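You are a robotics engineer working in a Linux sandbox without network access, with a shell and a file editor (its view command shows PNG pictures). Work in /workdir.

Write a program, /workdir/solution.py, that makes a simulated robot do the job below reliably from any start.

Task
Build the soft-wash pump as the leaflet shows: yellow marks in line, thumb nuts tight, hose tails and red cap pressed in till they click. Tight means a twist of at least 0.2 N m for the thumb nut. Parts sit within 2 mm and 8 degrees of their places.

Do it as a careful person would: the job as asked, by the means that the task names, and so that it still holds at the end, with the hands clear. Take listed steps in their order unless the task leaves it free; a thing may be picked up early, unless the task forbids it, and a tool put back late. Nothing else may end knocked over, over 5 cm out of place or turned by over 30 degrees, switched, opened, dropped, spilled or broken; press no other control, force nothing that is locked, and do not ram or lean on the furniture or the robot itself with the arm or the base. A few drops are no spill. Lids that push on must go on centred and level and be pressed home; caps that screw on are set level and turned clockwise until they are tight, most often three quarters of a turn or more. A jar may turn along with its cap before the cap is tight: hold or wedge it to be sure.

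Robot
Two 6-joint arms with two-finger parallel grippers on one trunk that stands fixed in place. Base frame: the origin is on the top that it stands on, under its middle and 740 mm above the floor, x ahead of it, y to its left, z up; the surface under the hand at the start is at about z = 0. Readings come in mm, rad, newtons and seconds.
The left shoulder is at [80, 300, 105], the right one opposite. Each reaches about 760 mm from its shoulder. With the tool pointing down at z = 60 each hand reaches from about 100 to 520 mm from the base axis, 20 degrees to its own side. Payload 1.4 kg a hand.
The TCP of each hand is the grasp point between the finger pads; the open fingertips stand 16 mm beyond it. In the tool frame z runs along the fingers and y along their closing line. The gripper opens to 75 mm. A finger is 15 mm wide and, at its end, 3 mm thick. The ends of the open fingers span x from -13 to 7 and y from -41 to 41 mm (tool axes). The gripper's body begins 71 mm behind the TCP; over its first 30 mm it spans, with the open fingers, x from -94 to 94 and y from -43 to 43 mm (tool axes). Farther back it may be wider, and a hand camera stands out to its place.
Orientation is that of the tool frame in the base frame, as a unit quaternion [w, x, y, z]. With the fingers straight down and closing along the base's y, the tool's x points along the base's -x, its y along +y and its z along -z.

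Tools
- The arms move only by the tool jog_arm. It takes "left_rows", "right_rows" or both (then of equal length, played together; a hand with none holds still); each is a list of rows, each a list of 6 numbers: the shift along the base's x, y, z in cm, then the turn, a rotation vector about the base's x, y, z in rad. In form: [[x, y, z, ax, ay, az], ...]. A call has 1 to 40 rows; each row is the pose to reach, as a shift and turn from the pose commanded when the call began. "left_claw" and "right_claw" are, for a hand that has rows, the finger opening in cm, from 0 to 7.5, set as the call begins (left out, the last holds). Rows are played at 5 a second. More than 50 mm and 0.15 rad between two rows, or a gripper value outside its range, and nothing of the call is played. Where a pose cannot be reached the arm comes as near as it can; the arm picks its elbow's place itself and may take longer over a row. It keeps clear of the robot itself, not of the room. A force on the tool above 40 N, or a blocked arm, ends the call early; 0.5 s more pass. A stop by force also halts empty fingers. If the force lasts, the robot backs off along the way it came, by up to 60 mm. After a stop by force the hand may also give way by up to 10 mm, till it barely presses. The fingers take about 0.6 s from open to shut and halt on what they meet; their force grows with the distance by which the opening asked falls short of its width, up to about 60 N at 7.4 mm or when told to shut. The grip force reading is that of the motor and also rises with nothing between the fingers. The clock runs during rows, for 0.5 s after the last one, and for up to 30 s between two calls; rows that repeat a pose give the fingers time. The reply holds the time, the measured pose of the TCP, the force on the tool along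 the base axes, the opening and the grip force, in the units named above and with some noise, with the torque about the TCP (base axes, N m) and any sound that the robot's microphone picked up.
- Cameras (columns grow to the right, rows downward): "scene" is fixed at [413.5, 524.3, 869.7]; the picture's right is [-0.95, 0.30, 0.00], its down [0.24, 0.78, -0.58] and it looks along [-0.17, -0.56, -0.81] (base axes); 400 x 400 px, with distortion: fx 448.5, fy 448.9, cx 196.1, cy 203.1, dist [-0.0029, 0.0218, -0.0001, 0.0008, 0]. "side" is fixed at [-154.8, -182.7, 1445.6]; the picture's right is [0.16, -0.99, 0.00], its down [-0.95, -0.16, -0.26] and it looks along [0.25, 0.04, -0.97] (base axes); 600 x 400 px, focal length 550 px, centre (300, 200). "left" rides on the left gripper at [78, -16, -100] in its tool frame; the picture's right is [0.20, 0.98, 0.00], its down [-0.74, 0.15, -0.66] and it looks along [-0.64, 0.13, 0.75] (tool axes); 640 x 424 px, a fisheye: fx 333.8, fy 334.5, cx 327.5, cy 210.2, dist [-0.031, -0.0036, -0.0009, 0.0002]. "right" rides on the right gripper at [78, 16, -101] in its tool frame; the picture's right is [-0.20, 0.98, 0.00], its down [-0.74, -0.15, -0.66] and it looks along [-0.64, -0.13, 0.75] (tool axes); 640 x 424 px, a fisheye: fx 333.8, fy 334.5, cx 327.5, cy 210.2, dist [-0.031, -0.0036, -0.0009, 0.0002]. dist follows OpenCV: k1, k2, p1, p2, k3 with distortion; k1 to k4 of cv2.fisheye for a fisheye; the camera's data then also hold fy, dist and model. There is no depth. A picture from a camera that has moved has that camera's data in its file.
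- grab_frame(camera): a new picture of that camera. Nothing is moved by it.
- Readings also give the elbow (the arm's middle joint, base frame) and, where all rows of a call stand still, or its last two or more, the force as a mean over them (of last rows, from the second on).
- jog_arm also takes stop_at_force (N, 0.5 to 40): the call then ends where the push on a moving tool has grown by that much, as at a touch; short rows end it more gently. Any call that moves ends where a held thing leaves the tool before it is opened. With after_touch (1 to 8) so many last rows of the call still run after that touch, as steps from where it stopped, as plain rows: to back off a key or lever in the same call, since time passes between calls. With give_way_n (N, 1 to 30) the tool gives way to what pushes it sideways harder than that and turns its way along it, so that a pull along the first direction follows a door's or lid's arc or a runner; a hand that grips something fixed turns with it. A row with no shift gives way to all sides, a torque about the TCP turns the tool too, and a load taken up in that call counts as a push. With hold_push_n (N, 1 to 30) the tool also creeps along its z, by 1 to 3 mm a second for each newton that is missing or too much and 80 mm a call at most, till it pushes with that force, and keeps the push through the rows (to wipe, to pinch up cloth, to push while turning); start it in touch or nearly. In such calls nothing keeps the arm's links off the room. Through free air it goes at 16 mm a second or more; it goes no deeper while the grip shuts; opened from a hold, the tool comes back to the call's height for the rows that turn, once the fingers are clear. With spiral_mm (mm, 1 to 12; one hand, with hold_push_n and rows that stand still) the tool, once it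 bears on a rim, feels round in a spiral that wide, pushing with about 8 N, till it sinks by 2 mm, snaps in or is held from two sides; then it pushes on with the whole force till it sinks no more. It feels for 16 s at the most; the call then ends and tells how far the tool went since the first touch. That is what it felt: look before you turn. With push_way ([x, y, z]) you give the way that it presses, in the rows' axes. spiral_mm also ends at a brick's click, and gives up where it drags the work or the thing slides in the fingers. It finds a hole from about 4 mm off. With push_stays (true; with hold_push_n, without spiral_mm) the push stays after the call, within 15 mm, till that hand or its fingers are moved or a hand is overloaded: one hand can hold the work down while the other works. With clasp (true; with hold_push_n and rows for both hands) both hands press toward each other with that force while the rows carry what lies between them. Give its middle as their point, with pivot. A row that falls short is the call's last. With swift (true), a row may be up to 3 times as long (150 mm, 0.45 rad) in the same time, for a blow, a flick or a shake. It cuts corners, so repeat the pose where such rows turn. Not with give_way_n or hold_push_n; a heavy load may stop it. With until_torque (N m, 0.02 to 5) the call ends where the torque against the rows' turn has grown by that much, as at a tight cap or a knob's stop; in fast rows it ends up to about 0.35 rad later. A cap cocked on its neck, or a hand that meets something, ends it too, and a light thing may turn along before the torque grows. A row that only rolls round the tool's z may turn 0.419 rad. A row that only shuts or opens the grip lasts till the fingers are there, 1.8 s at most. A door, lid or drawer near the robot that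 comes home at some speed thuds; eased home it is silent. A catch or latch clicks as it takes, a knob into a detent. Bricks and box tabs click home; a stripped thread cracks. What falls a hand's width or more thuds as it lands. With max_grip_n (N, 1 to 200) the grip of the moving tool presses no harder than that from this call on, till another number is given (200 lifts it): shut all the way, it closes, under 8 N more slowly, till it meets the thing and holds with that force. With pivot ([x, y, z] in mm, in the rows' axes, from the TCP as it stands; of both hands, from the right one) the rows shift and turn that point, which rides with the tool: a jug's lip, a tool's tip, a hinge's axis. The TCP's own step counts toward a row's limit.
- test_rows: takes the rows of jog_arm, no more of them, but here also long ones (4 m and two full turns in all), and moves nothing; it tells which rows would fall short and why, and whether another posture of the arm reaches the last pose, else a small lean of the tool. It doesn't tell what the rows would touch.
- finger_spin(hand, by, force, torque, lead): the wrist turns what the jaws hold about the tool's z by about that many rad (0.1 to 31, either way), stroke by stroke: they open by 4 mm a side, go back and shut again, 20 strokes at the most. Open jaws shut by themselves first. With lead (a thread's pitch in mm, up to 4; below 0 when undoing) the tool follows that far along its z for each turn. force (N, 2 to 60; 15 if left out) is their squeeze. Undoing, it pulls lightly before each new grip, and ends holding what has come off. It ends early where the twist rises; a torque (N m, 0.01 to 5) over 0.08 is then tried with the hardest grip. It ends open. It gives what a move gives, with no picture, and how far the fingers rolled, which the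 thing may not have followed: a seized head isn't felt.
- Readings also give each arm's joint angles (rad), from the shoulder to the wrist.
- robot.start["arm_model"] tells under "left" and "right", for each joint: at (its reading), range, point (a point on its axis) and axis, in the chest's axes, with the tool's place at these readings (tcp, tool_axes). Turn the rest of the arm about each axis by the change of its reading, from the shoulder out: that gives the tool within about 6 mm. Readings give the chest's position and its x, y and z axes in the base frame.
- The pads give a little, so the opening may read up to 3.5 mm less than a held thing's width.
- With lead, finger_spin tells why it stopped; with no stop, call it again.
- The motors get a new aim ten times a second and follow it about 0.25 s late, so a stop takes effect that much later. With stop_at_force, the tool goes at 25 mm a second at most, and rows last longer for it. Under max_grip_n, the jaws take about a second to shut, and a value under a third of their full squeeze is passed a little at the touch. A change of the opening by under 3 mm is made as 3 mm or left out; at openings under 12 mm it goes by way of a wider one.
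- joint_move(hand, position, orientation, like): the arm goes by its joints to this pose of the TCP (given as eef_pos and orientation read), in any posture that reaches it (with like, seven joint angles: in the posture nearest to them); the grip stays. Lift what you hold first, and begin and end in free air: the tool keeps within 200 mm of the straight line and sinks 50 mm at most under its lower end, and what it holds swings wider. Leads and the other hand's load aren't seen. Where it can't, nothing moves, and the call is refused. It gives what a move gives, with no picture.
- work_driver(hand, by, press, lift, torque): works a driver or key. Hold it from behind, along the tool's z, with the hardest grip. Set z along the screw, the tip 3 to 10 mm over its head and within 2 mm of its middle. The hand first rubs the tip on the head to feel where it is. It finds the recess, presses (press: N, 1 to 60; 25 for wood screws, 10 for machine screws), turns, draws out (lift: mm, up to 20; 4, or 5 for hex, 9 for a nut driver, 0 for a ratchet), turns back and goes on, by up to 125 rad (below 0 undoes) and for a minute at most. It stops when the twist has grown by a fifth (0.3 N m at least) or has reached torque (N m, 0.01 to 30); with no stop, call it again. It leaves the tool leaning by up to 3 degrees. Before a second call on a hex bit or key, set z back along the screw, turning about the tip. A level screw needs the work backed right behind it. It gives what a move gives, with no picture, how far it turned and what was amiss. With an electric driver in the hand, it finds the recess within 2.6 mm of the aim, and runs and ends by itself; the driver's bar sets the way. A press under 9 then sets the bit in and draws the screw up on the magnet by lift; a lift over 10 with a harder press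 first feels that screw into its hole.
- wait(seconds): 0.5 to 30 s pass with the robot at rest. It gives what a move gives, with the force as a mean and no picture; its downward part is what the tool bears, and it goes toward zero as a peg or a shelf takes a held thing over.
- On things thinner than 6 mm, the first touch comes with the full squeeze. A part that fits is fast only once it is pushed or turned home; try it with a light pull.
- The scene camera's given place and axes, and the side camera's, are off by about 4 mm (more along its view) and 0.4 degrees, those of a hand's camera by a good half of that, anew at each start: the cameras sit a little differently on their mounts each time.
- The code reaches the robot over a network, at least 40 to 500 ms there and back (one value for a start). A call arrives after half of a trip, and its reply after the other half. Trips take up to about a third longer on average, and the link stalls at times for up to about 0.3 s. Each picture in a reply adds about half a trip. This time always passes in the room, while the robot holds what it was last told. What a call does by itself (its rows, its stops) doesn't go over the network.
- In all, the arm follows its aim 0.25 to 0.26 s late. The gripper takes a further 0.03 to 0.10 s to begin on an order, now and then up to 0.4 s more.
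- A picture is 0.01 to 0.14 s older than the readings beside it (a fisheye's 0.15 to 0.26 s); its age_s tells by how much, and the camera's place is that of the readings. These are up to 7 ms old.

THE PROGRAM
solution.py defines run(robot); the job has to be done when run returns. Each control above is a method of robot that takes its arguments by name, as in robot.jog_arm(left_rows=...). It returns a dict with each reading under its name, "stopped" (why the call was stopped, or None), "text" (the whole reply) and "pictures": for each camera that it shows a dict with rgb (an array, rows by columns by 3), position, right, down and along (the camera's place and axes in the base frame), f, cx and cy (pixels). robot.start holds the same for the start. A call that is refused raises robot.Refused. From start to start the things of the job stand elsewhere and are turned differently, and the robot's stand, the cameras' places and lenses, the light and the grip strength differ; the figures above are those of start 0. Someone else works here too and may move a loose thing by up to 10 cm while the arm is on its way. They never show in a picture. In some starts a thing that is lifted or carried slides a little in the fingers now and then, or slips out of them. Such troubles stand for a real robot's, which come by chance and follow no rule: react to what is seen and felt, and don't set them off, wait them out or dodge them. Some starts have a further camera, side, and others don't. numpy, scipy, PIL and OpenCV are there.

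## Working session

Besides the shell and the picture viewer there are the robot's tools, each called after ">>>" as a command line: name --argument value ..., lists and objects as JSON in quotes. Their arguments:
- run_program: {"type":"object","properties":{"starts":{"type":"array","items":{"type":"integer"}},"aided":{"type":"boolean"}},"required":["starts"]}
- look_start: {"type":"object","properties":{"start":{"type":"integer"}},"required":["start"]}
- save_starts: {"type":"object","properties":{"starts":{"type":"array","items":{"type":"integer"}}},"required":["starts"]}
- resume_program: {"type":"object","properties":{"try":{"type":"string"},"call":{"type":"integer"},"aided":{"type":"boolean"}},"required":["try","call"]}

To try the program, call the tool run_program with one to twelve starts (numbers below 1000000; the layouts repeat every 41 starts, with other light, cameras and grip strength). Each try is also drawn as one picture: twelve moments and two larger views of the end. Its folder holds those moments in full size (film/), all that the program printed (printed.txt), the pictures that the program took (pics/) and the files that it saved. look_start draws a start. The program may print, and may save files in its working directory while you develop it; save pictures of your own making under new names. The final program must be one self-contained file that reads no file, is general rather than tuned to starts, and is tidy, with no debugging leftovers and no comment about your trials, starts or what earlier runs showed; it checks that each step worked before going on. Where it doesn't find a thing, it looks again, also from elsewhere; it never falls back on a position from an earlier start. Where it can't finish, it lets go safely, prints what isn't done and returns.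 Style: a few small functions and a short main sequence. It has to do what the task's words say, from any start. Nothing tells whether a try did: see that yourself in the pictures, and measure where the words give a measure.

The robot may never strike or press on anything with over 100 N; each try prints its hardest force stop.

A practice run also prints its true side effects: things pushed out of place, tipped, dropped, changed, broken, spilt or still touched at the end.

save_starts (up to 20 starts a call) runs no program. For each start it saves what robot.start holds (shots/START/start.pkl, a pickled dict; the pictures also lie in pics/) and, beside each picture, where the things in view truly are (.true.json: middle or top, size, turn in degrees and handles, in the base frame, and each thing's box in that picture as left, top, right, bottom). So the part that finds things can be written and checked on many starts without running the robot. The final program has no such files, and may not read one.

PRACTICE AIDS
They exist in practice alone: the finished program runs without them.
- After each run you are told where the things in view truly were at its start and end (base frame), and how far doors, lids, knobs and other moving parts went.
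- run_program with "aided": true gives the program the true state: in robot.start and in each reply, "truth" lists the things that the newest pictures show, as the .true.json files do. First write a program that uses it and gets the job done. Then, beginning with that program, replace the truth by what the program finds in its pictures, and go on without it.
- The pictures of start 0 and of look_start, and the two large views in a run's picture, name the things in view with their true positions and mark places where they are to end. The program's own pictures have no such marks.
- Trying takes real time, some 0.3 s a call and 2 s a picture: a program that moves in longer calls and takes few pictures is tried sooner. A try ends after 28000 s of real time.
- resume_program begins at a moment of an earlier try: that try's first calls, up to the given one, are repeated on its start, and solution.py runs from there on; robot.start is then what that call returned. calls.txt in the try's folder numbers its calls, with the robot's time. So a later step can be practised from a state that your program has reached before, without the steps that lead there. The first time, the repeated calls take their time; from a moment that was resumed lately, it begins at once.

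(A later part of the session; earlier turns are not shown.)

View /workdir/runs/004_start0/film.png

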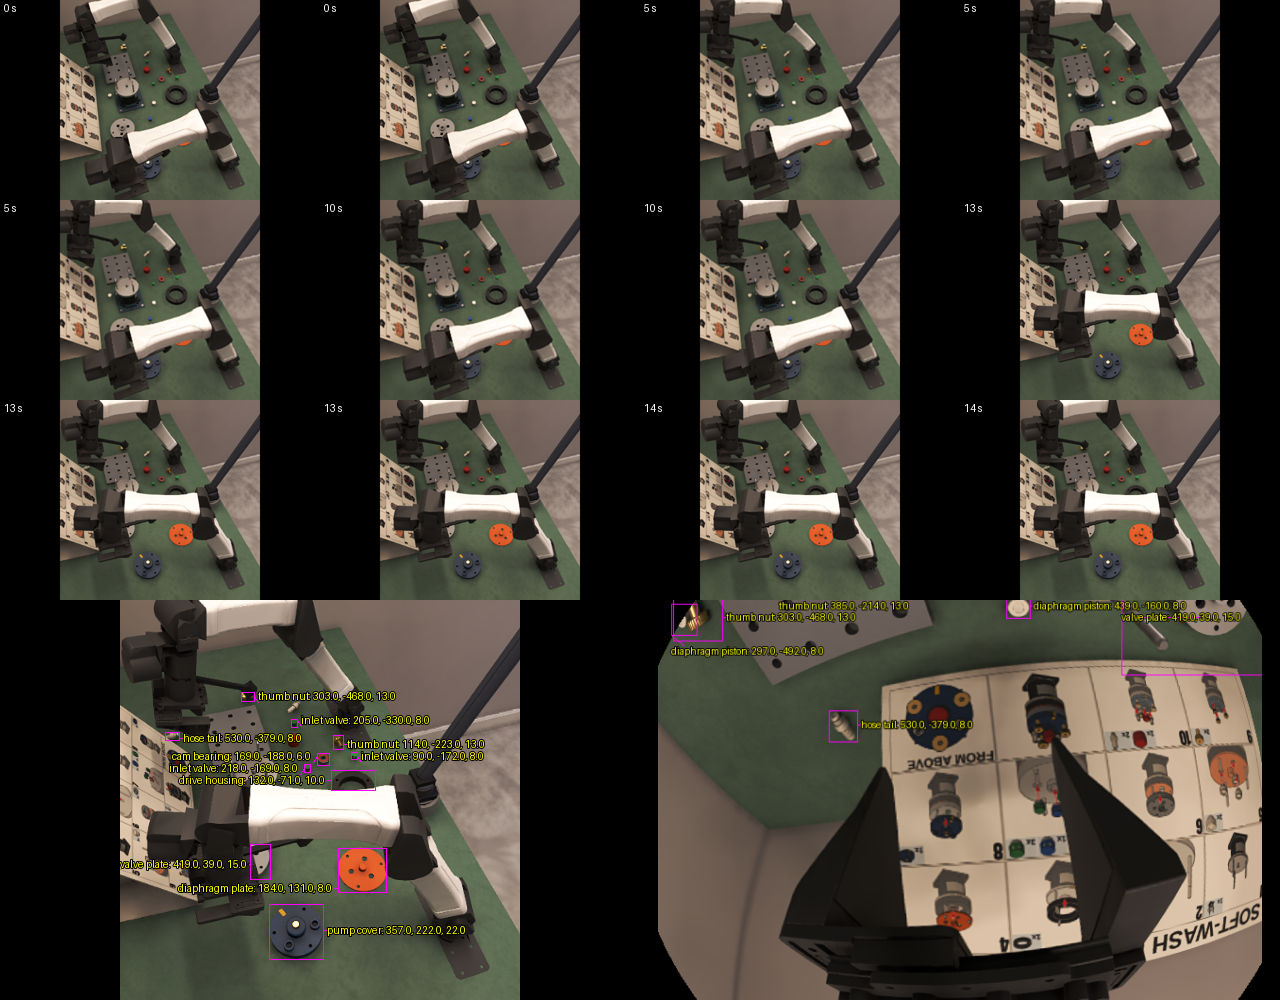

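```bash
cd /workdir; cat > kin.py <<'E'
import numpy as np, pickle
from scipy.spatial.transform import Rotation as Rot
def rv(w): return Rot.from_rotvec(w).as_matrix()
DOWN=np.diag([-1.,1,-1])
def Rz(a): return rv([0,0,a])
def Ry(a): return rv([0,a,0])
def Rx(a): return rv([a,0,0])
class Kin:
    def __init__(s,m,chest=np.array([0,0,105.])):
        k=[0,1,3,4,5,6]
        s.at=np.array(m['at'])[k]; s.lim=np.array(m['range'])[k]; s.pt=np.array(m['point'])[k]+chest
        s.ax=np.array(m['axis'])[k]; s.ax/=np.linalg.norm(s.ax,axis=1)[:,None]
        s.tcp=np.array(m['tcp'])+chest; s.R=np.array(m['tool_axes']).T
    def fk(s,q,full=False):
        R=np.eye(3); t=np.zeros(3); P=[];A=[]
        for i in range(6):
            P.append(R@s.pt[i]+t); A.append(R@s.ax[i])
            Ri=rv(s.ax[i]*(q[i]-s.at[i])); t=t+R@(s.pt[i]-Ri@s.pt[i]); R=R@Ri
        p=R@s.tcp+t
        if full: return p,R@s.R,np.array(P),np.array(A)
        return p,R@s.R
    def ik(s,p,R,q=None):
        q=s.at.copy() if q is None else q.copy()
        for it in range(60):
            p1,R1,P,A=s.fk(q,True)
            e=np.r_[p-p1,200*Rot.from_matrix(R@R1.T).as_rotvec()]
            if np.abs(e).max()<0.02: return q,True
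            J=np.vstack([np.cross(A,p1-P).T,200*A.T])
            d=np.linalg.solve(J.T@J+25*np.eye(6),J.T@e)
            q=q+d*min(1,0.4/np.abs(d).max())
        return q,False
    def margin(s,q): return np.minimum(q-s.lim[:,0],s.lim[:,1]-q)
E
python3 -c "
from kin import *
s=pickle.load(open('shots/0/start.pkl','rb'))
for h in ('left','right'):
    K=Kin(s['arm_model'][h]); print(h,K.lim)
    p,R,P,A=K.fk(np.array([0,0,0,0,np.pi/2,0]),True); print(p,R.round(3),P.round(1),A.round(3),sep='\n')
print(K.fk(np.array([0.166, 0.56, 0.771, 1.48, 1.637, 0.253])))
for tilt in (0,0.1,0.2,0.4,0.785,1.2,1.57):
  print('tilt',tilt)
  for r in (100,150,200,250,300,350,400,450,500,550,600,650):
    zs=[]
    for z in range(0,420,10):
        q,ok=K.ik(np.array([60+r,-300,z]),Ry(-tilt)@DOWN)
        if ok and K.margin(q).min()>0: zs.append(z)
    print('  r',r,(min(zs),max(zs)) if zs else None,end='')
  print()
"
```

```text
left [[-2.58309  3.01942]
 [-1.53589  2.05949]
 [ 0.03491  3.05433]
 [-1.53589  1.53589]
 [ 0.03491  3.10669]
 [-2.05949  2.05949]]
[ 63.97373615 299.99686428 854.40102832]
[[ 1. -0.  0.]
 [ 0.  1.  0.]
 [-0.  0.  1.]]
[[ 60.  300.   64.1]
 [ 80.  300.  105. ]
 [ 80.  300.  369. ]
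 [ 20.  300.  614.1]
 [-19.5 300.  688.1]
 [ 20.  300.  723.4]]
[[ 0.  0. -1.]
 [-0.  1.  0.]
 [-0.  1. -0.]
 [-0.  1. -0.]
 [-1. -0.  0.]
 [-0. -0. -1.]]
right [[-2.58309  3.01942]
 [-1.53589  2.05949]
 [ 0.03491  3.05433]
 [-1.53589  1.53589]
 [ 0.03491  3.10669]
 [-2.05949  2.05949]]
[  63.8596209  -299.97652902  854.38624622]
[[ 1. -0. -0.]
 [ 0.  1.  0.]
 [ 0. -0.  1.]]
[[  60.  -300.    64.1]
 [  80.  -300.   105. ]
 [  80.  -300.   369. ]
 [  19.9 -300.   614. ]
 [ -19.6 -300.   688. ]
 [  19.9 -300.   723.3]]
[[ 0.  0.  1.]
 [-0.  1.  0.]
 [-0.  1. -0.]
 [-0.  1. -0.]
 [ 1.  0.  0.]
 [-0.  0.  1.]]
(array([ 476.04328025, -230.24218075,  203.71321853]), array([[-0.93907601,  0.09433517,  0.33044192],
       [ 0.09587104,  0.99536359, -0.01160665],
       [-0.33001254,  0.02073219, -0.94376177]]))
tilt 0
  r 100 (0, 140)  r 150 (0, 160)  r 200 (0, 170)  r 250 (0, 170)  r 300 (0, 160)  r 350 (0, 140)  r 400 (0, 110)  r 450 (0, 50)  r 500 None  r 550 None  r 600 None  r 650 None
tilt 0.1
  r 100 (0, 160)  r 150 (0, 180)  r 200 (0, 190)  r 250 (0, 200)  r 300 (0, 190)  r 350 (0, 170)  r 400 (0, 140)  r 450 (0, 90)  r 500 None  r 550 None  r 600 None  r 650 None
tilt 0.2
  r 100 (0, 170)  r 150 (0, 200)  r 200 (0, 210)  r 250 (0, 220)  r 300 (0, 220)  r 350 (0, 200)  r 400 (0, 180)  r 450 (0, 130)  r 500 (0, 60)  r 550 None  r 600 None  r 650 None
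tilt 0.4
  r 100 (0, 200)  r 150 (0, 230)  r 200 (0, 260)  r 250 (0, 270)  r 300 (0, 270)  r 350 (0, 260)  r 400 (0, 240)  r 450 (0, 210)  r 500 (0, 150)  r 550 (0, 60)  r 600 None  r 650 None
tilt 0.785
  r 100 (70, 290)  r 150 (0, 330)  r 200 (0, 360)  r 250 (0, 370)  r 300 (0, 370)  r 350 (0, 370)  r 400 (0, 350)  r 450 (0, 330)  r 500 (0, 290)  r 550 (0, 240)  r 600 (0, 170)  r 650 (0, 60)
tilt 1.2
  r 100 (200, 410)  r 150 (160, 410)  r 200 (80, 410)  r 250 (60, 410)  r 300 (30, 410)  r 350 (0, 410)  r 400 (0, 410)  r 450 (0, 410)  r 500 (0, 410)  r 550 (0, 380)  r 600 (0, 330)  r 650 (0, 270)
tilt 1.57
  r 100 (310, 410)  r 150 (280, 410)  r 200 (220, 410)  r 250 (150, 410)  r 300 (140, 410)  r 350 (90, 410)  r 400 (80, 410)  r 450 (60, 410)  r 500 (20, 410)  r 550 (0, 410)  r 600 (0, 410)  r 650 (0, 390)
```

```bash
cd /workdir; python3 -c "
import cv2, numpy as np
ims=[cv2.rotate(cv2.imread(f'runs/004_start0/pics/{n}.png'),cv2.ROTATE_180) for n in ['004_right','011_right','017_left','019_left']]
im=np.vstack([np.hstack(ims[:2]),np.hstack(ims[2:])])
cv2.imwrite('v/a.png',cv2.resize(im,None,fx=1.3,fy=1.3,interpolation=cv2.INTER_CUBIC))
"
```

```text
(no output)
```

View /workdir/v/a.png

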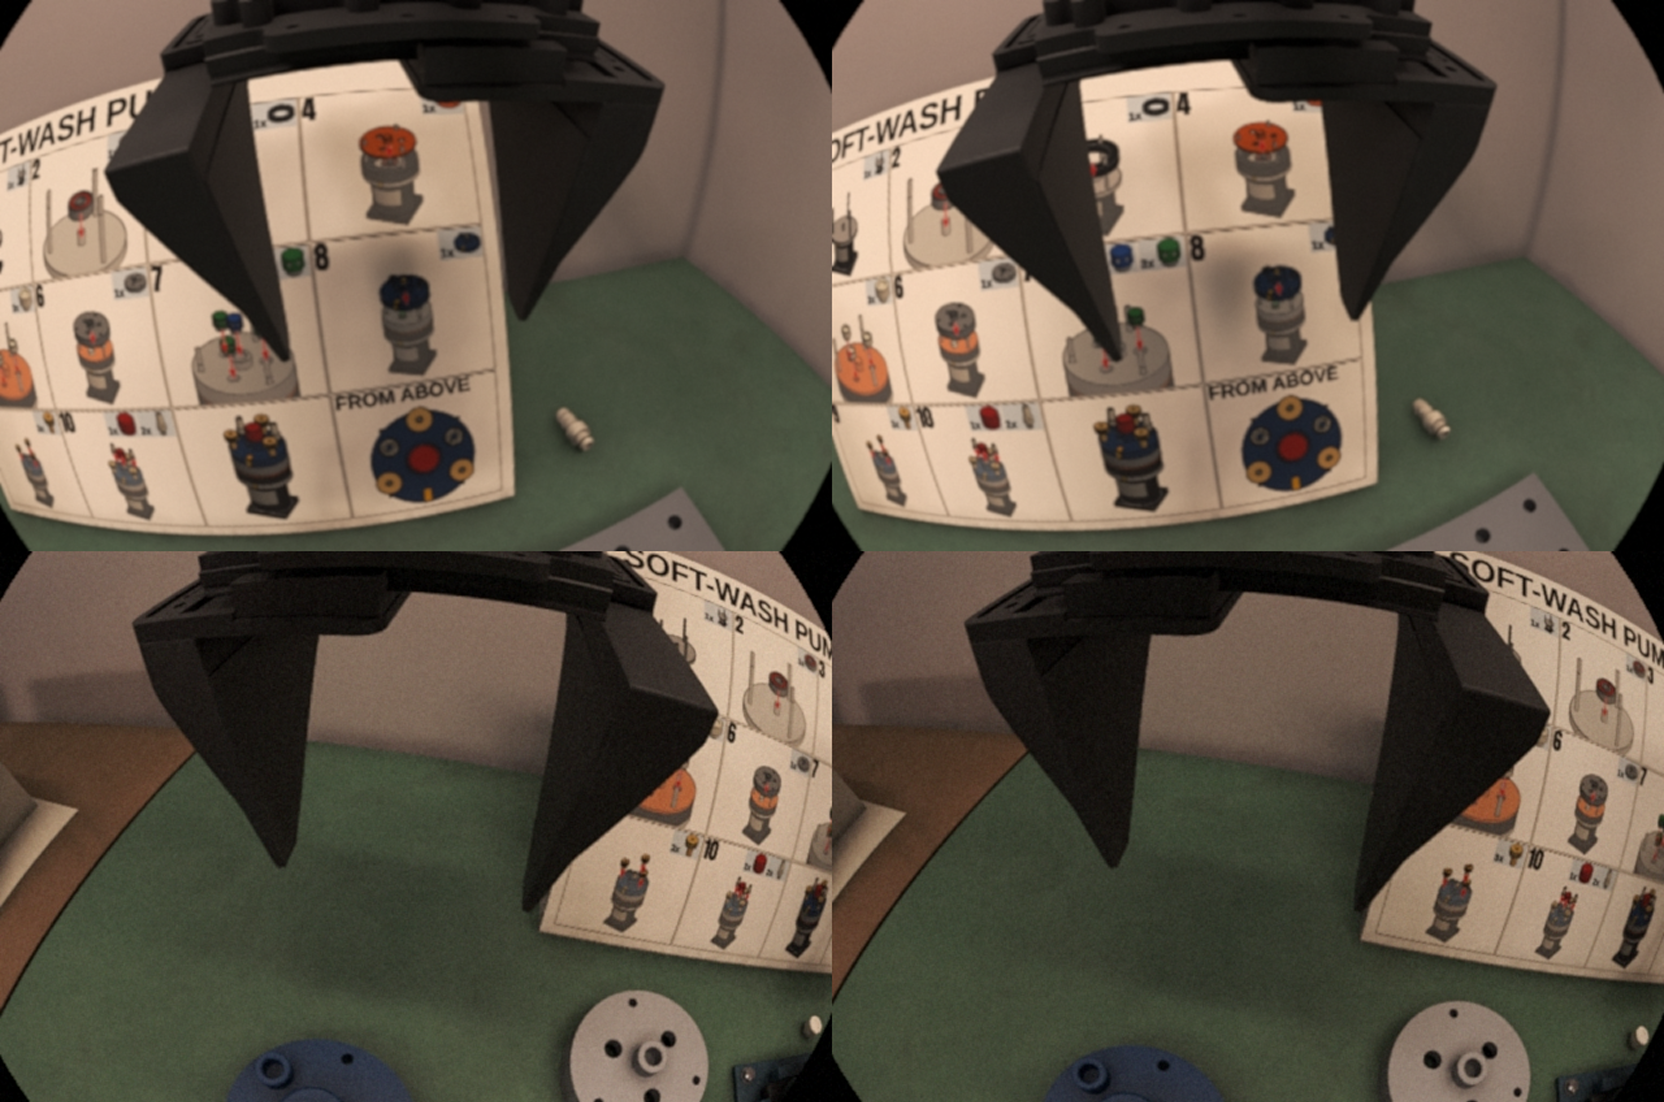

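```bash
cd /workdir; cat > cam.py <<'E'
import numpy as np, cv2, json
def load(path):
    c=json.load(open(path+'.json')); c['rgb']=cv2.imread(path+'.png')[:,:,::-1].copy(); return c
def camR(c):
    R=np.array([c['right'],c['down'],c['along']]).T
    u,s,v=np.linalg.svd(R); return u@v
def rays(c,uv):
    uv=np.atleast_2d(np.array(uv,float)); x=(uv[:,0]-c['cx'])/c['f']; y=(uv[:,1]-c['cy'])/c.get('fy',c['f'])
    if c.get('model')=='fisheye':
        rd=np.hypot(x,y)+1e-12; t=rd.copy(); k=c['dist']
        for _ in range(8): t=rd/(1+k[0]*t**2+k[1]*t**4+k[2]*t**6+k[3]*t**8)
        d=np.c_[x/rd*np.sin(t),y/rd*np.sin(t),np.cos(t)]
    else:
        if 'dist' in c:
            p=cv2.undistortPoints(np.c_[x,y][:,None],np.eye(3),np.array(c['dist'],float))[:,0]; x,y=p.T
        d=np.c_[x,y,np.ones_like(x)]; d/=np.linalg.norm(d,axis=1)[:,None]
    return d
def onplane(c,uv,z):
    d=rays(c,uv)@camR(c).T; p=np.array(c['position']); return p+d*((z-p[2])/d[:,2])[:,None]
def projc(c,X):
    X=np.atleast_2d(X)
    if c.get('model')=='fisheye':
        r=np.hypot(X[:,0],X[:,1])+1e-12; t=np.arctan2(r,X[:,2]); k=c['dist']
        s=t*(1+k[0]*t**2+k[1]*t**4+k[2]*t**6+k[3]*t**8)/r; x=X[:,0]*s; y=X[:,1]*s
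    else:
        x=X[:,0]/X[:,2]; y=X[:,1]/X[:,2]
        if 'dist' in c:
            k=c['dist']; r2=x*x+y*y; s=1+k[0]*r2+k[1]*r2*r2+k[4]*r2**3
            x,y=x*s+2*k[2]*x*y+k[3]*(r2+2*x*x), y*s+k[2]*(r2+2*y*y)+2*k[3]*x*y
    return np.c_[x*c['f']+c['cx'],y*c.get('fy',c['f'])+c['cy']]
def proj(c,P): return projc(c,(np.atleast_2d(P)-np.array(c['position']))@camR(c))
def tri(cs,uvs):
    A=np.zeros((3,3));b=np.zeros(3)
    for c,uv in zip(cs,uvs):
        d=camR(c)@rays(c,uv)[0]; M=np.eye(3)-np.outer(d,d); A+=M; b+=M@np.array(c['position'])
    return np.linalg.solve(A,b)
E
python3 -c "
from cam import *
s=load('shots/0/pics/000_side'); c=load('shots/0/pics/000_scene')
print(tri([s,c],[(303.5,141.5),(134,172)]))
print(onplane(s,[(150+345/4,355/4),(150+800/4,452/4),(150+810/4,828/4),(150+985/4,910/4),(150+930/4,650/4)],5))
print(tri([s,load('runs/004_start0/pics/020_scene')],[(150+1022/4,80/4),(0,0)]))
"
python3 -c "
import cv2
im=cv2.imread('shots/0/pics/000_scene.png'); cv2.imwrite('v/a.png',cv2.resize(im[20:260,0:260],None,fx=4,fy=4,interpolation=cv2.INTER_CUBIC))"
```

```text
[ 354.02711509 -110.69946194  112.42455298]
[[ 519.58986823  112.52961322    5.        ]
 [ 497.68824995 -219.70921562    5.        ]
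 [ 226.79689192 -264.24453211    5.        ]
 [ 189.57206626 -387.5815736     5.        ]
 [ 365.7805452  -328.70830124    5.        ]]
[ 522.24809863 -292.60644475  438.2609858 ]
```

View /workdir/v/a.png

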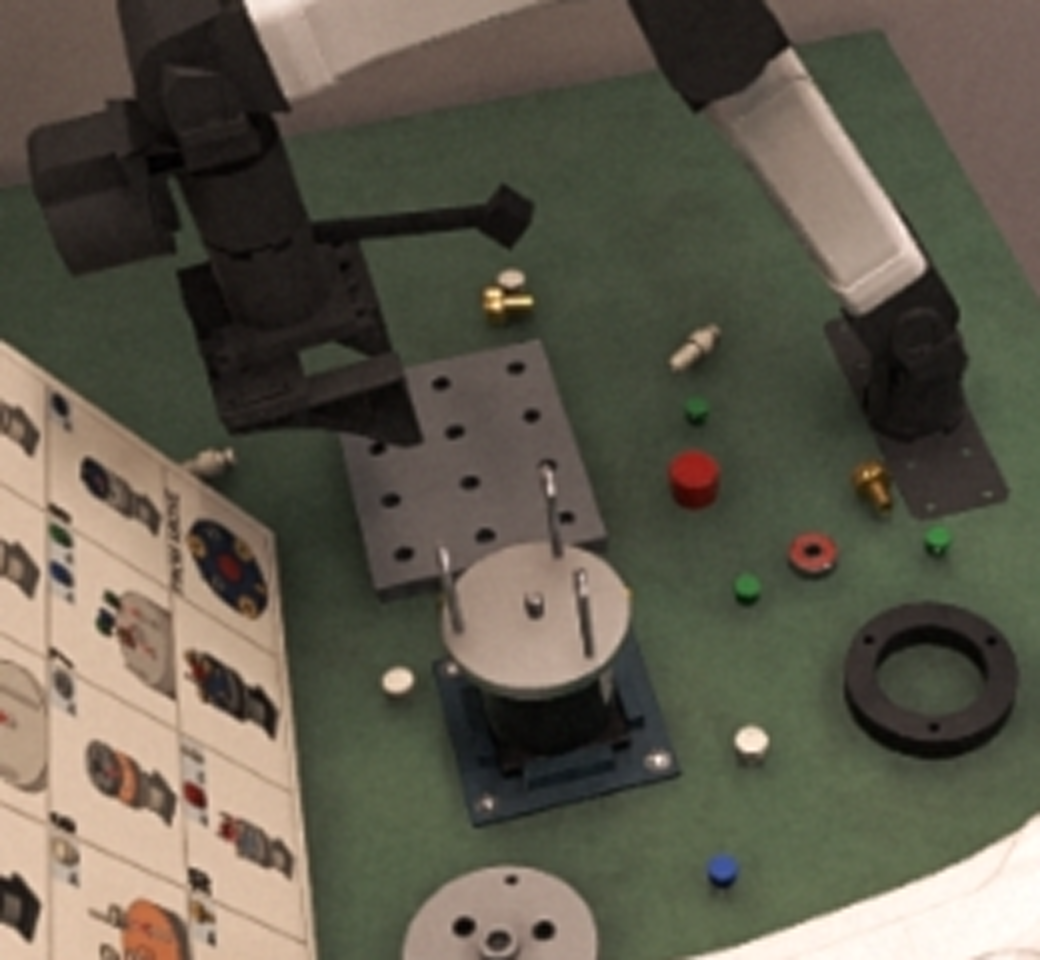

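```bash
cd /workdir; cat > xlib.py <<'E'
LOG=[]
class Bot:
    def __init__(s,robot):
        s.robot=robot; s.r=robot.start
        s.K={h:Kin(robot.start['arm_model'][h]) for h in ('left','right')}
        s.cmd={h:s.pose(h) for h in s.K}
        s.qc={h:s.q(h) for h in s.K}
    def pose(s,h):
        q=s.r[h+'_orientation']; return np.array(s.r[h+'_eef_pos']),Rot.from_quat([q[1],q[2],q[3],q[0]]).as_matrix()
    def q(s,h): return np.array(s.r[h+'_joint angles'])[[0,1,3,4,5,6]]
    def rows(s,h,poses,**kw):
        for k in range(0,len(poses),40):
            p0,R0=s.cmd[h]; ch=poses[k:k+40]
            rows=[[float(v) for v in np.r_[(p-p0)/10,Rot.from_matrix(R@R0.T).as_rotvec()]] for p,R in ch]
            s.r=s.robot.jog_arm(**{h+'_rows':rows},**kw); s.cmd[h]=ch[-1]
            for l in s.r['text'].split('\n'):
                if ':' not in l.split(' ')[0]+l[:22] or 'reach' in l:
                    if 'joints allow' not in l: print('  !',l)
            if s.r['stopped']: print('  stopped',s.r['stopped'])
        s.qc[h]=s.K[h].ik(*s.cmd[h],s.qc[h])[0]
    def goq(s,h,q,**kw):
        K=s.K[h]; q0=s.qc[h]; n=1
        while True:
            ps=[K.fk(q0+(q-q0)*i/n) for i in range(n+1)]
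            if all(np.linalg.norm(a[0]-b[0])<40 and Rot.from_matrix(a[1]@b[1].T).magnitude()<0.13 for a,b in zip(ps,ps[1:])): break
            n+=1
        s.rows(h,ps[1:]+ps[-1:],**kw)
    def go(s,h,p,R,**kw):
        K=s.K[h]; q,ok=K.ik(np.array(p,float),R,K.at)
        if not ok or K.margin(q).min()<0.01: print('UNREACH',h,p,q.round(2)); return False
        s.goq(h,q,**kw); return True
    def az(s,h,p): return np.arctan2(p[1]-(300 if h=='left' else -300),p[0]-60)
    def up(s,h,az=None):
        q=s.qc[h].copy(); q[1:5]=[0.1,0.95,1.45,np.pi/2]; s.goq(h,q)
        if az is not None: q[0]=az*s.K[h].ax[0,2]; s.goq(h,q)
    def view(s,h,P,tilt,yaw,at,spin=0,note=''):
        P=np.array(P,float); R=Rz(s.az(h,P)+yaw)@Ry(-tilt)@DOWN@Rz(spin); p=P-R@np.array(at,float)
        if s.go(h,p,R): s.shot(h,note)
    def shot(s,h,note=''):
        r=s.robot.grab_frame(camera=h); LOG.append(dict(h=h,note=note,q=s.q(h),qc=s.qc[h].copy(),pose=s.pose(h),cmd=s.cmd[h]))
        print('shot',len(LOG),h,note,'qerr',(s.q(h)-s.qc[h]).round(3),'perr',(s.pose(h)[0]-s.cmd[h][0]).round(1)); return r['pictures'][h]
E
cat > t.py <<'E'
def run(robot):
    B=Bot(robot); M=np.array([354,-110,100.])
    B.up('left'); B.up('right')
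    h='right'
    B.up(h,B.az(h,M))
    for tilt,yaw,at in [(0.35,0,(20,0,110)),(0.35,0.5,(20,0,110)),(0.35,-0.5,(20,0,110)),(0.8,0,(20,0,110)),(1.0,0,(30,0,90))]:
        B.view(h,M,tilt,yaw,at,note='motor')
    B.up(h)
    for n,P in [('bearing',(169,-188,6)),('valve',(218,-169,8)),('cap',(227,-264,8)),('tail',(190,-388,8)),('nut',(303,-468,13)),('rack',(366,-329,13)),('piston',(249,-56,8)),('housing',(132,-71,10))]:
        B.up(h,B.az(h,P))
        B.view(h,P,0,0,(20,0,50),note=n)
        B.view(h,P,0,0,(0,0,35),note=n)
        B.view(h,P,0.5,0,(10,0,45),note=n)
    B.up(h,-0.3)
    h='left'
    for n,P in [('dia',(184,131,8)),('cover',(357,222,22)),('vplate',(419,39,15))]:
        B.up(h,B.az(h,P))
        B.view(h,P,0.1,0,(30,0,70),note=n)
        B.view(h,P,0.1,0.6,(20,0,60),note=n)
        B.view(h,P,0.6,0,(20,0,80),note=n)
    B.up(h,0)
    pickle.dump(LOG,open('log.pkl','wb'))
E
cat kin.py xlib.py t.py > solution.py
```

```text
(no output)
```

>>> run_program --starts '[0]'

```text
start 0: the program ran to its end; ended at 136 s after 105 calls; force stops 4, the hardest at 58 N; side effects: none; picture: runs/005_start0/film.png
truly, at the start (base frame, mm): cam bearing middle [169.0, -188.0, 6.0], turned 81.0 degrees; drive housing middle [132.0, -71.0, 10.0], turned -18.0 degrees; diaphragm plate middle [184.0, 131.0, 8.0], turned -32.0 degrees; diaphragm piston middle [439.0, -160.0, 8.0], turned -177.0 degrees; inlet valve middle [90.0, -172.0, 8.0], turned -23.0 degrees; diaphragm piston middle [249.0, -56.0, 8.0], turned -21.0 degrees; inlet valve middle [205.0, -330.0, 8.0], turned 149.0 degrees; diaphragm piston middle [297.0, -492.0, 8.0], turned 52.0 degrees; inlet valve middle [218.0, -169.0, 8.0], turned 17.0 degrees; valve plate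 middle [419.0, 39.0, 15.0], turned -80.0 degrees; outlet valve middle [290.0, 22.0, 8.0], turned 2.0 degrees; pump cover middle [357.0, 222.0, 22.0], turned 23.0 degrees; thumb nut middle [385.0, -214.0, 13.0], turned -133.0 degrees; thumb nut middle [114.0, -223.0, 13.0], turned 93.0 degrees; thumb nut middle [303.0, -468.0, 13.0], turned -104.0 degrees; hose tail middle [530.0, -379.0, 8.0], turned 0.0 degrees
truly, at the end (base frame, mm): cam bearing middle [169.0, -188.0, 6.0], turned 81.0 degrees; drive housing middle [129.0, -81.0, 10.0], turned -18.0 degrees; diaphragm plate middle [184.0, 131.0, 8.0], turned -32.0 degrees; diaphragm piston middle [439.0, -160.0, 8.0], turned -177.0 degrees; inlet valve middle [90.0, -172.0, 8.0], turned -23.0 degrees; diaphragm piston middle [249.0, -56.0, 8.0], turned -21.0 degrees; inlet valve middle [205.0, -330.0, 8.0], turned 149.0 degrees; diaphragm piston middle [297.0, -497.0, 8.0], turned 38.0 degrees; inlet valve middle [218.0, -169.0, 8.0], turned 17.0 degrees; valve plate middle [419.0, 39.0, 15.0], turned -80.0 degrees; outlet valve middle [290.0, 22.0, 8.0], turned 2.0 degrees; pump cover middle [357.0, 222.0, 22.0], turned 23.0 degrees; thumb nut middle [385.0, -214.0, 13.0], turned -133.0 degrees; thumb nut middle [114.0, -223.0, 13.0], turned 93.0 degrees; thumb nut middle [303.0, -468.0, 13.0], turned -104.0 degrees; hose tail middle [530.0, -379.0, 8.0], turned 0.0 degrees
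int 4 at its end (1 is at the shoulder); short by 19.0 mm and 0.0 rad)
shot 24 right piston qerr [ 0.029  0.272 -0.217  0.115  0.098 -0.267] perr [ 26.4   5.9 -38.2]
shot 25 right piston qerr [ 0.03   0.239 -0.237  0.081  0.098 -0.265] perr [ 37.   20.  -23.2]
shot 26 right piston qerr [ 0.051  0.263 -0.181 -0.007  0.103 -0.34 ] perr [ 39.8  27.5 -20.2]
  ! stopped in row 9 (right hand): the force on the tool passed its limit at 40 N (the readings are from after the stop); the commanded pose is now the measured one
  stopped stopped in row 9 (right hand): the force on the tool passed its limit at 40 N (the readings are from after the stop); the commanded pose is now the measured one
shot 27 right housing qerr [ 0.022  0.237 -0.197  0.072  0.091 -0.278] perr [ 29.6  25.4 -18. ]
shot 28 right housing qerr [ 0.022  0.214 -0.225  0.074  0.091 -0.276] perr [32.6 34.9 -3.8]
shot 29 right housing qerr [ 0.033  0.257 -0.161 -0.042  0.105 -0.262] perr [33.1 38.1 -3. ]
  ! right hand out of reach, approached as far as the arm can: row 1 (row 1: joint 4 at its end (1 is at the shoulder); short by 18.0 mm and 0.052 rad)
  ! left hand out of reach, approached as far as the arm can: row 8 (row 8: the arm would meet the other arm; short by 30.0 mm and 0.087 rad)
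  ! left hand out of reach, approached as far as the arm can: row 1 (row 1: the arm would meet the other arm; short by 28.0 mm and 0.07 rad)
shot 30 left dia qerr [-0.147  0.152 -1.058  0.344  0.099 -0.016] perr [117.  -45.3 239.3]
  ! left hand out of reach, approached as far as the arm can: row 1 (row 1: the arm would meet the other arm; short by 4.0 mm and 0.105 rad)
shot 31 left dia qerr [-0.052  0.198 -1.144  0.372  0.051 -0.517] perr [117.4 -59.  250.2]
shot 32 left dia qerr [-0.329  0.417 -0.883 -0.058 -0.414 -0.553] perr [139.5 -82.1 260. ]
  ! left hand out of reach, approached as far as the arm can: row 1 (row 1: the arm would meet the other arm; short by 5.0 mm and 0.0 rad)
shot 33 left cover qerr [-0.247 -0.392  0.327 -0.302 -0.416 -0.627] perr [ 3.1 36.6 43.2]
shot 34 left cover qerr [-0.1   -0.458  0.395 -0.443 -0.108 -0.565] perr [ 2.5 36.9 38.4]
shot 35 left cover qerr [-0.414 -0.323  0.232 -0.223 -0.625 -0.653] perr [ 2.5 37.  39.4]
UNREACH left [437.49137824  25.55640746  87.64529407] [0.63 1.09 0.31 1.64 1.57 0.  ]
shot 36 left vplate qerr [-0.056 -0.644  0.901 -0.783 -0.078 -0.533] perr [ 2.4 38.7 46.5]
shot 37 left vplate qerr [-0.217 -0.332  0.432 -0.476 -0.468 -0.52 ] perr [ 2.5 36.  38.5]
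```

```bash
cd /workdir; head -50 runs/005_start0/printed.txt | cut -c1-220; ls runs/005_start0 runs/005_start0/pics | grep -v json | tr '\n' ' '
```

```text
shot 1 right motor qerr [ 0.002 -0.005 -0.008  0.005  0.003  0.005] perr [-0.7  0.2  3.6]
shot 2 right motor qerr [ 0.005 -0.011  0.014 -0.014  0.006  0.007] perr [-0.4  0.5  0. ]
shot 3 right motor qerr [-0.005 -0.006  0.002 -0.002 -0.014 -0.014] perr [-0.2 -0.7  1.1]
shot 4 right motor qerr [ 0.005  0.007 -0.012  0.012  0.009  0.007] perr [-0.2  0.4  0.8]
shot 5 right motor qerr [ 0.004  0.005 -0.005  0.005  0.003  0.005] perr [-0.2  0.7  0. ]
shot 6 right bearing qerr [ 0.004  0.011 -0.011  0.013  0.     0.005] perr [-1.   0.2  1.1]
  ! right hand out of reach, approached as far as the arm can: row 1 (row 1: the arm would meet the robot's body; short by 3.0 mm and 0.0 rad)
shot 7 right bearing qerr [ 0.004  0.013 -0.018  0.014  0.     0.007] perr [0.3 1.1 2.4]
  ! right hand out of reach, approached as far as the arm can: row 1 (row 1: the arm would meet the robot's body; short by 6.0 mm and 0.122 rad)
shot 8 right bearing qerr [ 0.004  0.668 -0.304  0.137  0.     0.007] perr [ 8.9 10.1 -7.1]
  ! right hand out of reach, approached as far as the arm can: row 5 (row 5: joint 4 at its end (1 is at the shoulder); short by 8.0 mm and 0.0 rad)
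  ! stopped in row 4 (right hand): the force on the tool passed its limit at 40 N (the readings are from after the stop); the commanded pose is now the measured one
  stopped stopped in row 4 (right hand): the force on the tool passed its limit at 40 N (the readings are from after the stop); the commanded pose is now the measured one
shot 9 right valve qerr [-0.027  0.085 -0.417  0.391  0.007 -0.023] perr [19.2  4.6 84.4]
shot 10 right valve qerr [-0.025  0.059 -0.416  0.38   0.012 -0.024] perr [24.7  8.7 89.4]
shot 11 right valve qerr [-0.043  0.154 -0.427  0.339 -0.011 -0.035] perr [20.3  5.3 85. ]
  ! right hand out of reach, approached as far as the arm can: row 7 (row 7: joint 4 at its end (1 is at the shoulder); short by 28.0 mm and 0.0 rad)
shot 12 right cap qerr [-0.076  0.064  0.04   0.019  0.    -0.072] perr [-17.5 -20.2 -16.2]
  ! right hand out of reach, approached as far as the arm can: row 1 (row 1: the arm would meet the robot's body; short by 5.0 mm and 0.0 rad)
shot 13 right cap qerr [-0.09   0.083  0.019  0.023  0.    -0.084] perr [-14.7 -21.2 -13.8]
  ! right hand out of reach, approached as far as the arm can: row 1 (row 1: the arm would meet the robot's body; short by 7.0 mm and 0.122 rad)
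shot 14 right cap qerr [-0.09   0.715 -0.299  0.205  0.    -0.086] perr [ -2.3 -18.5 -22.5]
  ! right hand out of reach, approached as far as the arm can: row 5 (row 5: joint 4 at its end (1 is at the shoulder); short by 17.0 mm and 0.0 rad)
  ! right hand out of reach, approached as far as the arm can: row 5 (row 5: joint 4 at its end (1 is at the shoulder); short by 20.0 mm and 0.052 rad)
  ! stopped in row 9 (right hand): the force on the tool passed its limit at 58 N (the readings are from after the stop); the commanded pose is now the measured one
  stopped stopped in row 9 (right hand): the force on the tool passed its limit at 58 N (the readings are from after the stop); the commanded pose is now the measured one
shot 15 right tail qerr [ 0.098  0.553 -0.278  0.145  0.066 -0.211] perr [ 18.9 -13.6 -40.7]
shot 16 right tail qerr [ 0.106  0.552 -0.321  0.109  0.07  -0.213] perr [ 36.3 -24.3 -31.2]
  ! right hand out of reach, approached as far as the arm can: row 4 (row 4: the arm would meet the robot's body; short by 1.0 mm and 0.07 rad)
shot 17 right tail qerr [ 0.127  0.736 -0.262 -0.088  0.096 -0.18 ] perr [ 43.6 -28.2 -32.1]
  ! right hand out of reach, approached as far as the arm can: row 7 (row 7: joint 4 at its end (1 is at the shoulder); short by 7.0 mm and 0.0 rad)
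  ! stopped in row 7 (right hand): the force on the tool passed its limit at 40 N (the readings are from after the stop); the commanded pose is now the measured one
  stopped stopped in row 7 (right hand): the force on the tool passed its limit at 40 N (the readings are from after the stop); the commanded pose is now the measured one
shot 18 right nut qerr [ 0.078  0.285 -0.173  0.197  0.07  -0.229] perr [ -7.    7.6 -37.2]
shot 19 right nut qerr [ 0.08   0.255 -0.211  0.177  0.07  -0.23 ] perr [  8.1  -2.8 -21.9]
shot 20 right nut qerr [ 0.101  0.256 -0.195  0.148  0.113 -0.202] perr [ 12.1  -6.  -17.7]
  ! right hand out of reach, approached as far as the arm can: row 8 (row 8: joint 4 at its end (1 is at the shoulder); short by 18.0 mm and 0.0 rad)
  ! the right forearm leant on something, up to 18 N
  ! stopped in row 8 (right hand): the arm was blocked; the commanded pose is now the measured one
  stopped stopped in row 8 (right hand): the arm was blocked; the commanded pose is now the measured one
shot 21 right rack qerr [ 0.083  0.301 -0.277  0.18   0.082 -0.216] perr [ 20.8   3.5 -32. ]
shot 22 right rack qerr [ 0.085  0.258 -0.285  0.134  0.08  -0.216] perr [ 38.8   2.6 -16.7]
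shot 23 right rack qerr [ 0.107  0.27  -0.219  0.057  0.124 -0.197] perr [ 42.5   2.5 -14.9]
  ! right hand out of reach, approached as far as the arm can: row 9 (row 9: joint 4 at its end (1 is at the shoulder); short by 19.0 mm and 0.0 rad)
shot 24 right piston qerr [ 0.029  0.272 -0.217  0.115  0.098 -0.267] perr [ 26.4   5.9 -38.2]
shot 25 right piston qerr [ 0.03   0.239 -0.237  0.081  0.098 -0.265] perr [ 37.   20.  -23.2]
shot 26 right piston qerr [ 0.051  0.263 -0.181 -0.007  0.103 -0.34 ] perr [ 39.8  27.5 -20.2]
  ! stopped in row 9 (right hand): the force on the tool passed its limit at 40 N (the readings are from after the stop); the commanded pose is now the measured one
  stopped stopped in row 9 (right hand): the force on the tool passed its limit at 40 N (the readings are from after the stop); the commanded pose is now the measured one
shot 27 right housing qerr [ 0.022  0.237 -0.197  0.072  0.091 -0.278] perr [ 29.6  25.4 -18. ]
runs/005_start0: calls.txt film film.png log.pkl pics printed.txt solution.py  runs/005_start0/pics: 000_left.png 000_right.png 000_scene.png 000_side.png 007_right.png 010_right.png 012_right.png 015_right.png 017_right.png 023_right.png 026_right.png 028_right.png 033_right.png 035_right.png 037_right.png 042_right.png 045_right.png 047_right.png 052_right.png 054_right.png 057_right.png 062_right.png 064_right.png 066_right.png 071_right.png 074_right.png 076_right.png 081_right.png 083_right.png 086_right.png 091_right.png 093_right.png 095_right.png 103_left.png 105_left.png 107_left.png 112_left.png 114_left.png 117_left.png 122_left.png 124_left.png 
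```

View /workdir/runs/005_start0/film.png

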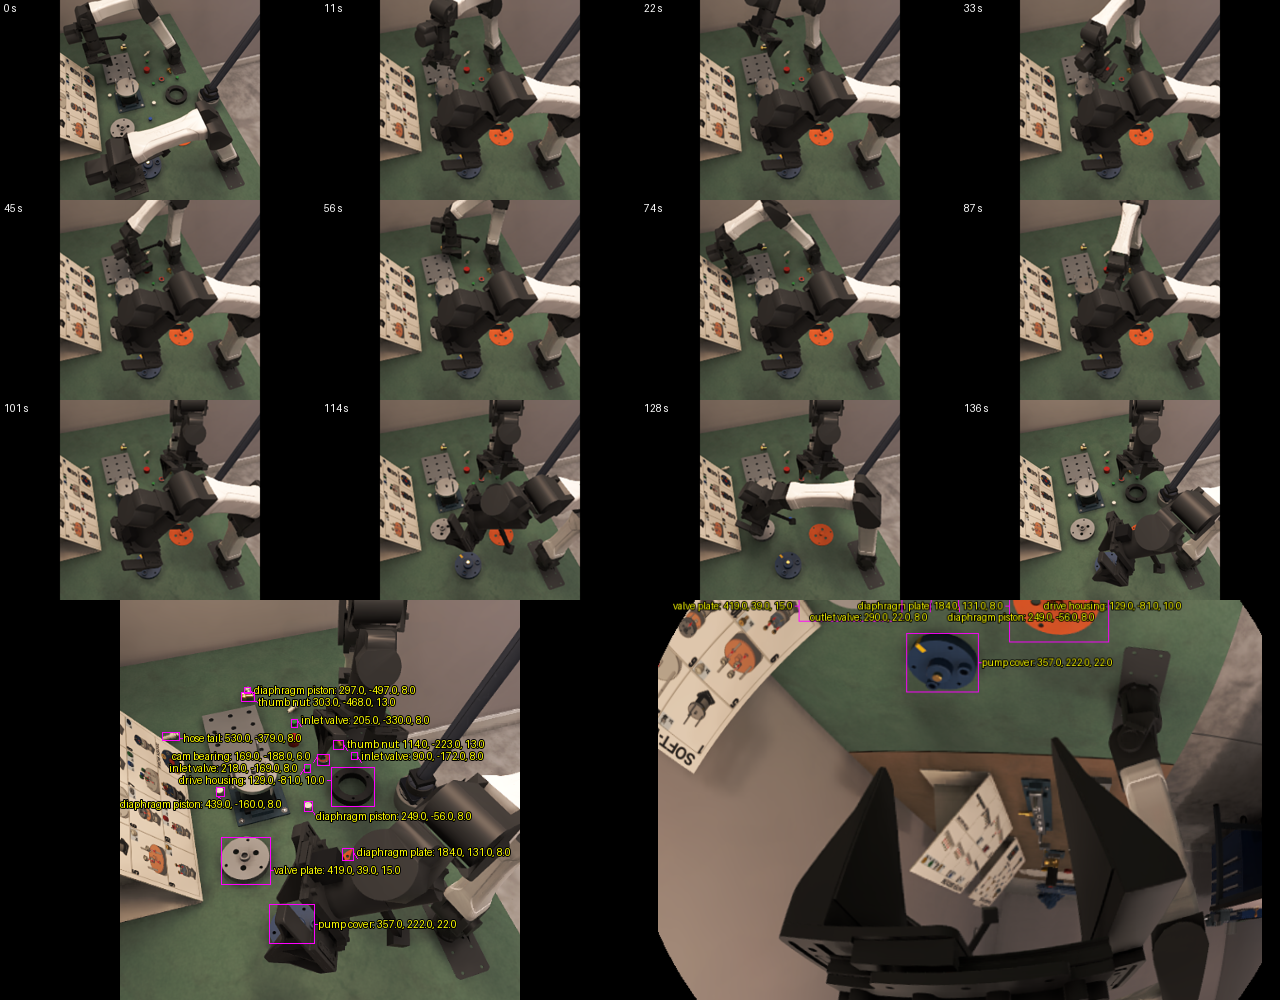

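```bash
cd /workdir; cat > mos.py <<'E'
import sys,cv2,numpy as np,glob
# mos.py run out cols scale crop(x0,y0,x1,y1|-) ids...
run,out,cols,sc,crop=sys.argv[1:6]; cols=int(cols); sc=float(sc)
d=glob.glob(f'/workdir/runs/{run}*')[0]
ims=[]
for i in sys.argv[6:]:
    f=glob.glob(f'{d}/pics/{int(i):03d}_*.png')[0]; im=cv2.imread(f)
    if im.shape[:2]!=(424,640):
        t=np.zeros((424,640,3),np.uint8); t[:im.shape[0],:im.shape[1]]=im[:424,:640]; im=t
    if crop!='-':
        x0,y0,x1,y1=map(int,crop.split(',')); im=im[y0:y1,x0:x1]
    im=(255*(im/255.)**0.7).astype(np.uint8)
    im=cv2.resize(im,None,fx=sc,fy=sc,interpolation=cv2.INTER_CUBIC); cv2.putText(im,str(i),(3,14),0,0.5,(255,255,0),1); ims.append(im)
while len(ims)%cols: ims.append(ims[0]*0)
cv2.imwrite(f'/workdir/v/{out}.png',np.vstack([np.hstack(ims[i:i+cols]) for i in range(0,len(ims),cols)]))
E
python3 mos.py 005 a 3 1.6 130,0,530,300 7 10 12 15 17 23
```

```text
(no output)
```

View /workdir/v/a.png

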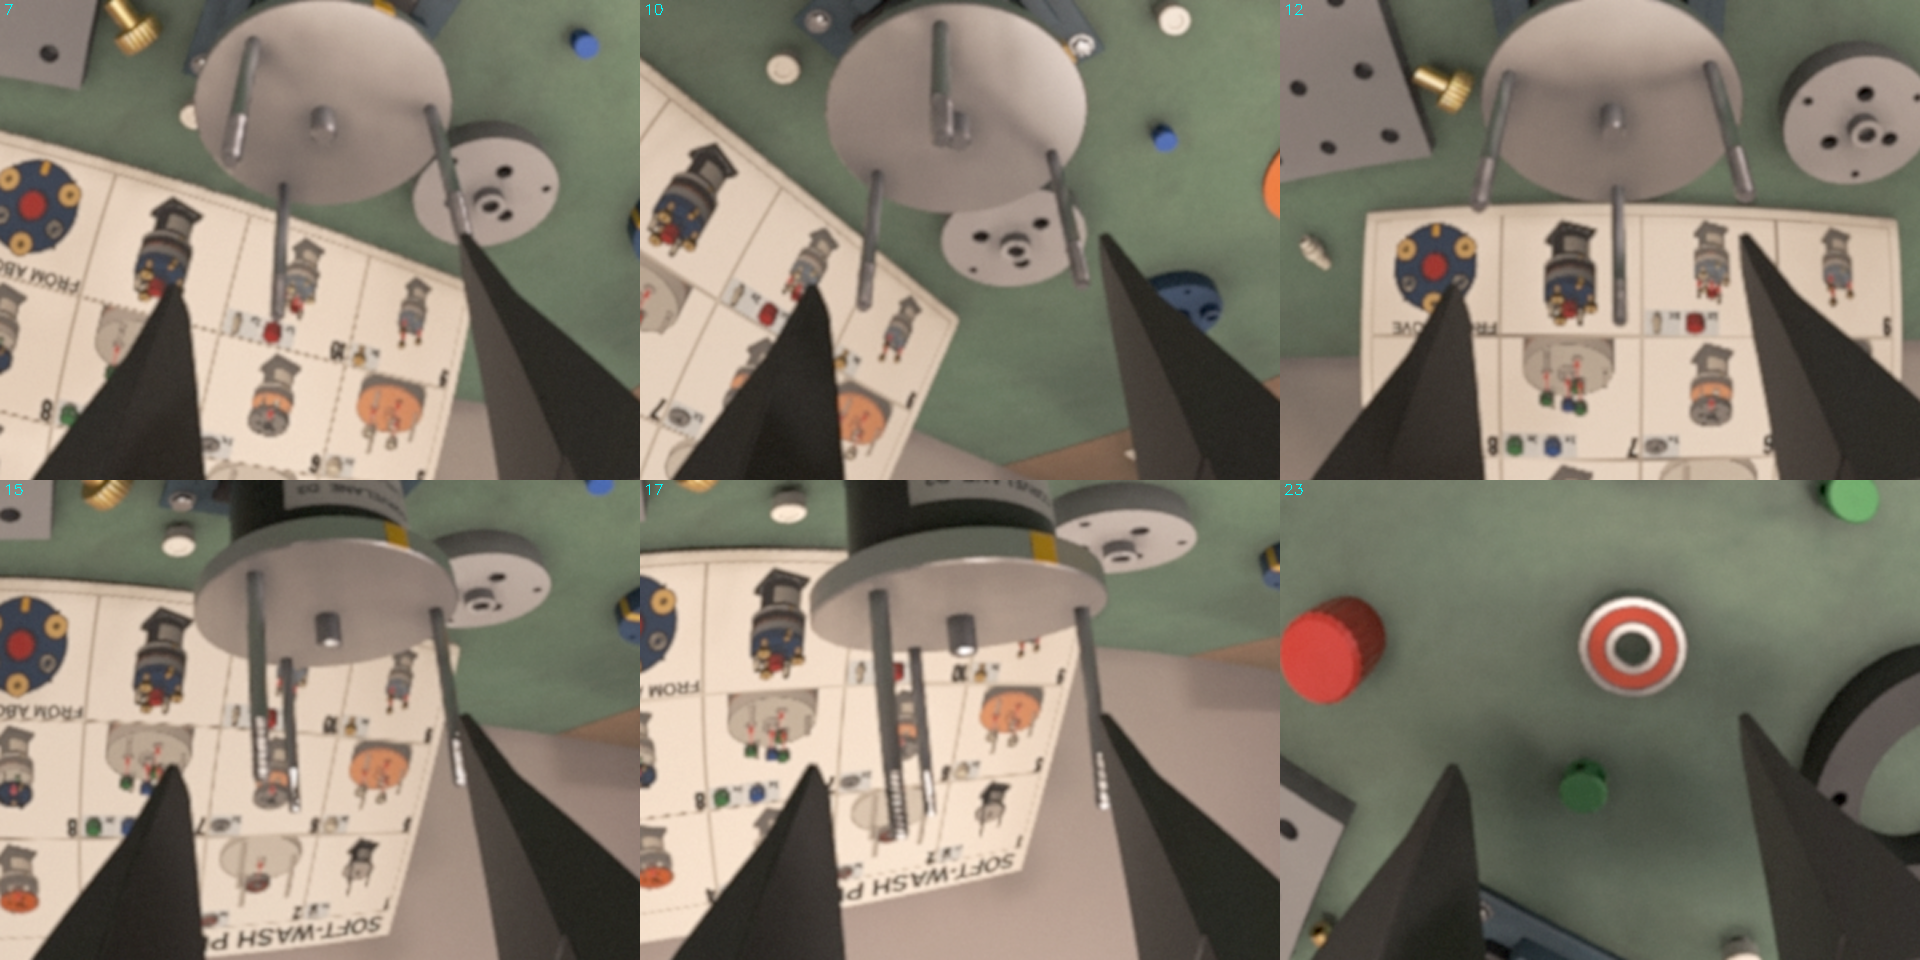

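```bash
cd /workdir; python3 -c "
from cam import *
s=load('shots/0/pics/000_side')
A=np.array([519.6,112.5,5]);Bp=np.array([497.7,-219.7,5]); w=(A-Bp)/np.linalg.norm(A-Bp)
d=camR(s)@rays(s,(150+1022/4,80/4))[0]; p=np.array(s['position']); print(p+d*((Bp-p)@w)/(d@w))
"
python3 - <<'E'
s=open('/workdir/xlib.py').read()
old=s[s.index("            for l in s.r['text']"):s.index("        s.qc[h]=s.K[h].ik(*s.cmd[h]")]
new='''            bad=False
            for l in s.r['text'].split('\\n'):
                if not (l.startswith(('left_','right_','time_s','chest')) or 'joints allow' in l):
                    print('  !',l); bad=bad or 'out of reach' in l or 'now the measured' in l
            if bad:
                s.cmd[h]=s.pose(h); s.qc[h]=s.q(h); return False
'''
s=s.replace(old,new).replace("s.K[h].ik(*s.cmd[h],s.qc[h])[0]","s.K[h].ik(*s.cmd[h],s.q(h))[0]; return True").replace("[0.1,0.95,1.45,np.pi/2]","[0.15,1.0,1.3,np.pi/2]")
s=s.replace("s.rows(h,ps[1:]+ps[-1:],**kw)","return s.rows(h,ps[1:]+ps[-1:],**kw)").replace("s.goq(h,q,**kw); return True","return s.goq(h,q,**kw)")
open('/workdir/xlib.py','w').write(s)
E
cat > t.py <<'E'
def run(robot):
    B=Bot(robot); M=np.array([354,-110,100.])
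    B.up('left'); B.up('right')
    h='right'
    for n,P in [('nut',(303,-468,13)),('rack',(366,-329,13)),('piston',(249,-56,8)),('valve',(290,22,8))]:
        B.up(h,B.az(h,P))
        B.view(h,P,0.05,0,(20,0,60),note=n)
        B.view(h,P,0.05,0,(15,0,40),note=n)
        B.view(h,P,0.6,0,(10,0,55),note=n)
    for n,P in [('cap',(227,-264,8)),('tail',(190,-388,8)),('housing',(132,-71,10))]:
        B.up(h,B.az(h,P))
        B.view(h,P,0.0,0,(20,0,60),spin=1.5,note=n)
        B.view(h,P,0.0,0,(15,0,45),spin=-1.5,note=n)
    B.up(h,-0.3)
    h='left'
    for n,P in [('dia',(184,131,8)),('cover',(357,222,22)),('vplate',(419,39,15))]:
        B.up(h,B.az(h,P))
        B.view(h,P,0.15,0,(30,0,70),note=n)
        B.view(h,P,0.2,0.5,(20,0,60),note=n)
        if n!='dia': B.view(h,P,0.6,0,(20,0,80),note=n)
    B.up(h,0)
    A=np.array([519.6,112.5,5]);Bp=np.array([497.7,-219.7,5]); U=np.array([130.,-8,225])
    for h,cols in (('left',(0,1)),('right',(3,2))):
        B.up(h,B.az(h,(500,0)))
        for c in cols:
            for r in (0,1,2):
                P=A+(Bp-A)*(c+0.5)/4+U*(0.73-0.285*r)
                B.view(h,P,0.65,-0.6*B.az(h,P),(15,0,70 if r<2 else 100),note=f'leaf {r*4+c+1}')
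            B.up(h)
        B.up(h,0)
    pickle.dump(LOG,open('log.pkl','wb'))
E
cat kin.py xlib.py t.py > solution.py
```

```text
[-216.95522851 -172.58696718 1537.45559199]
```

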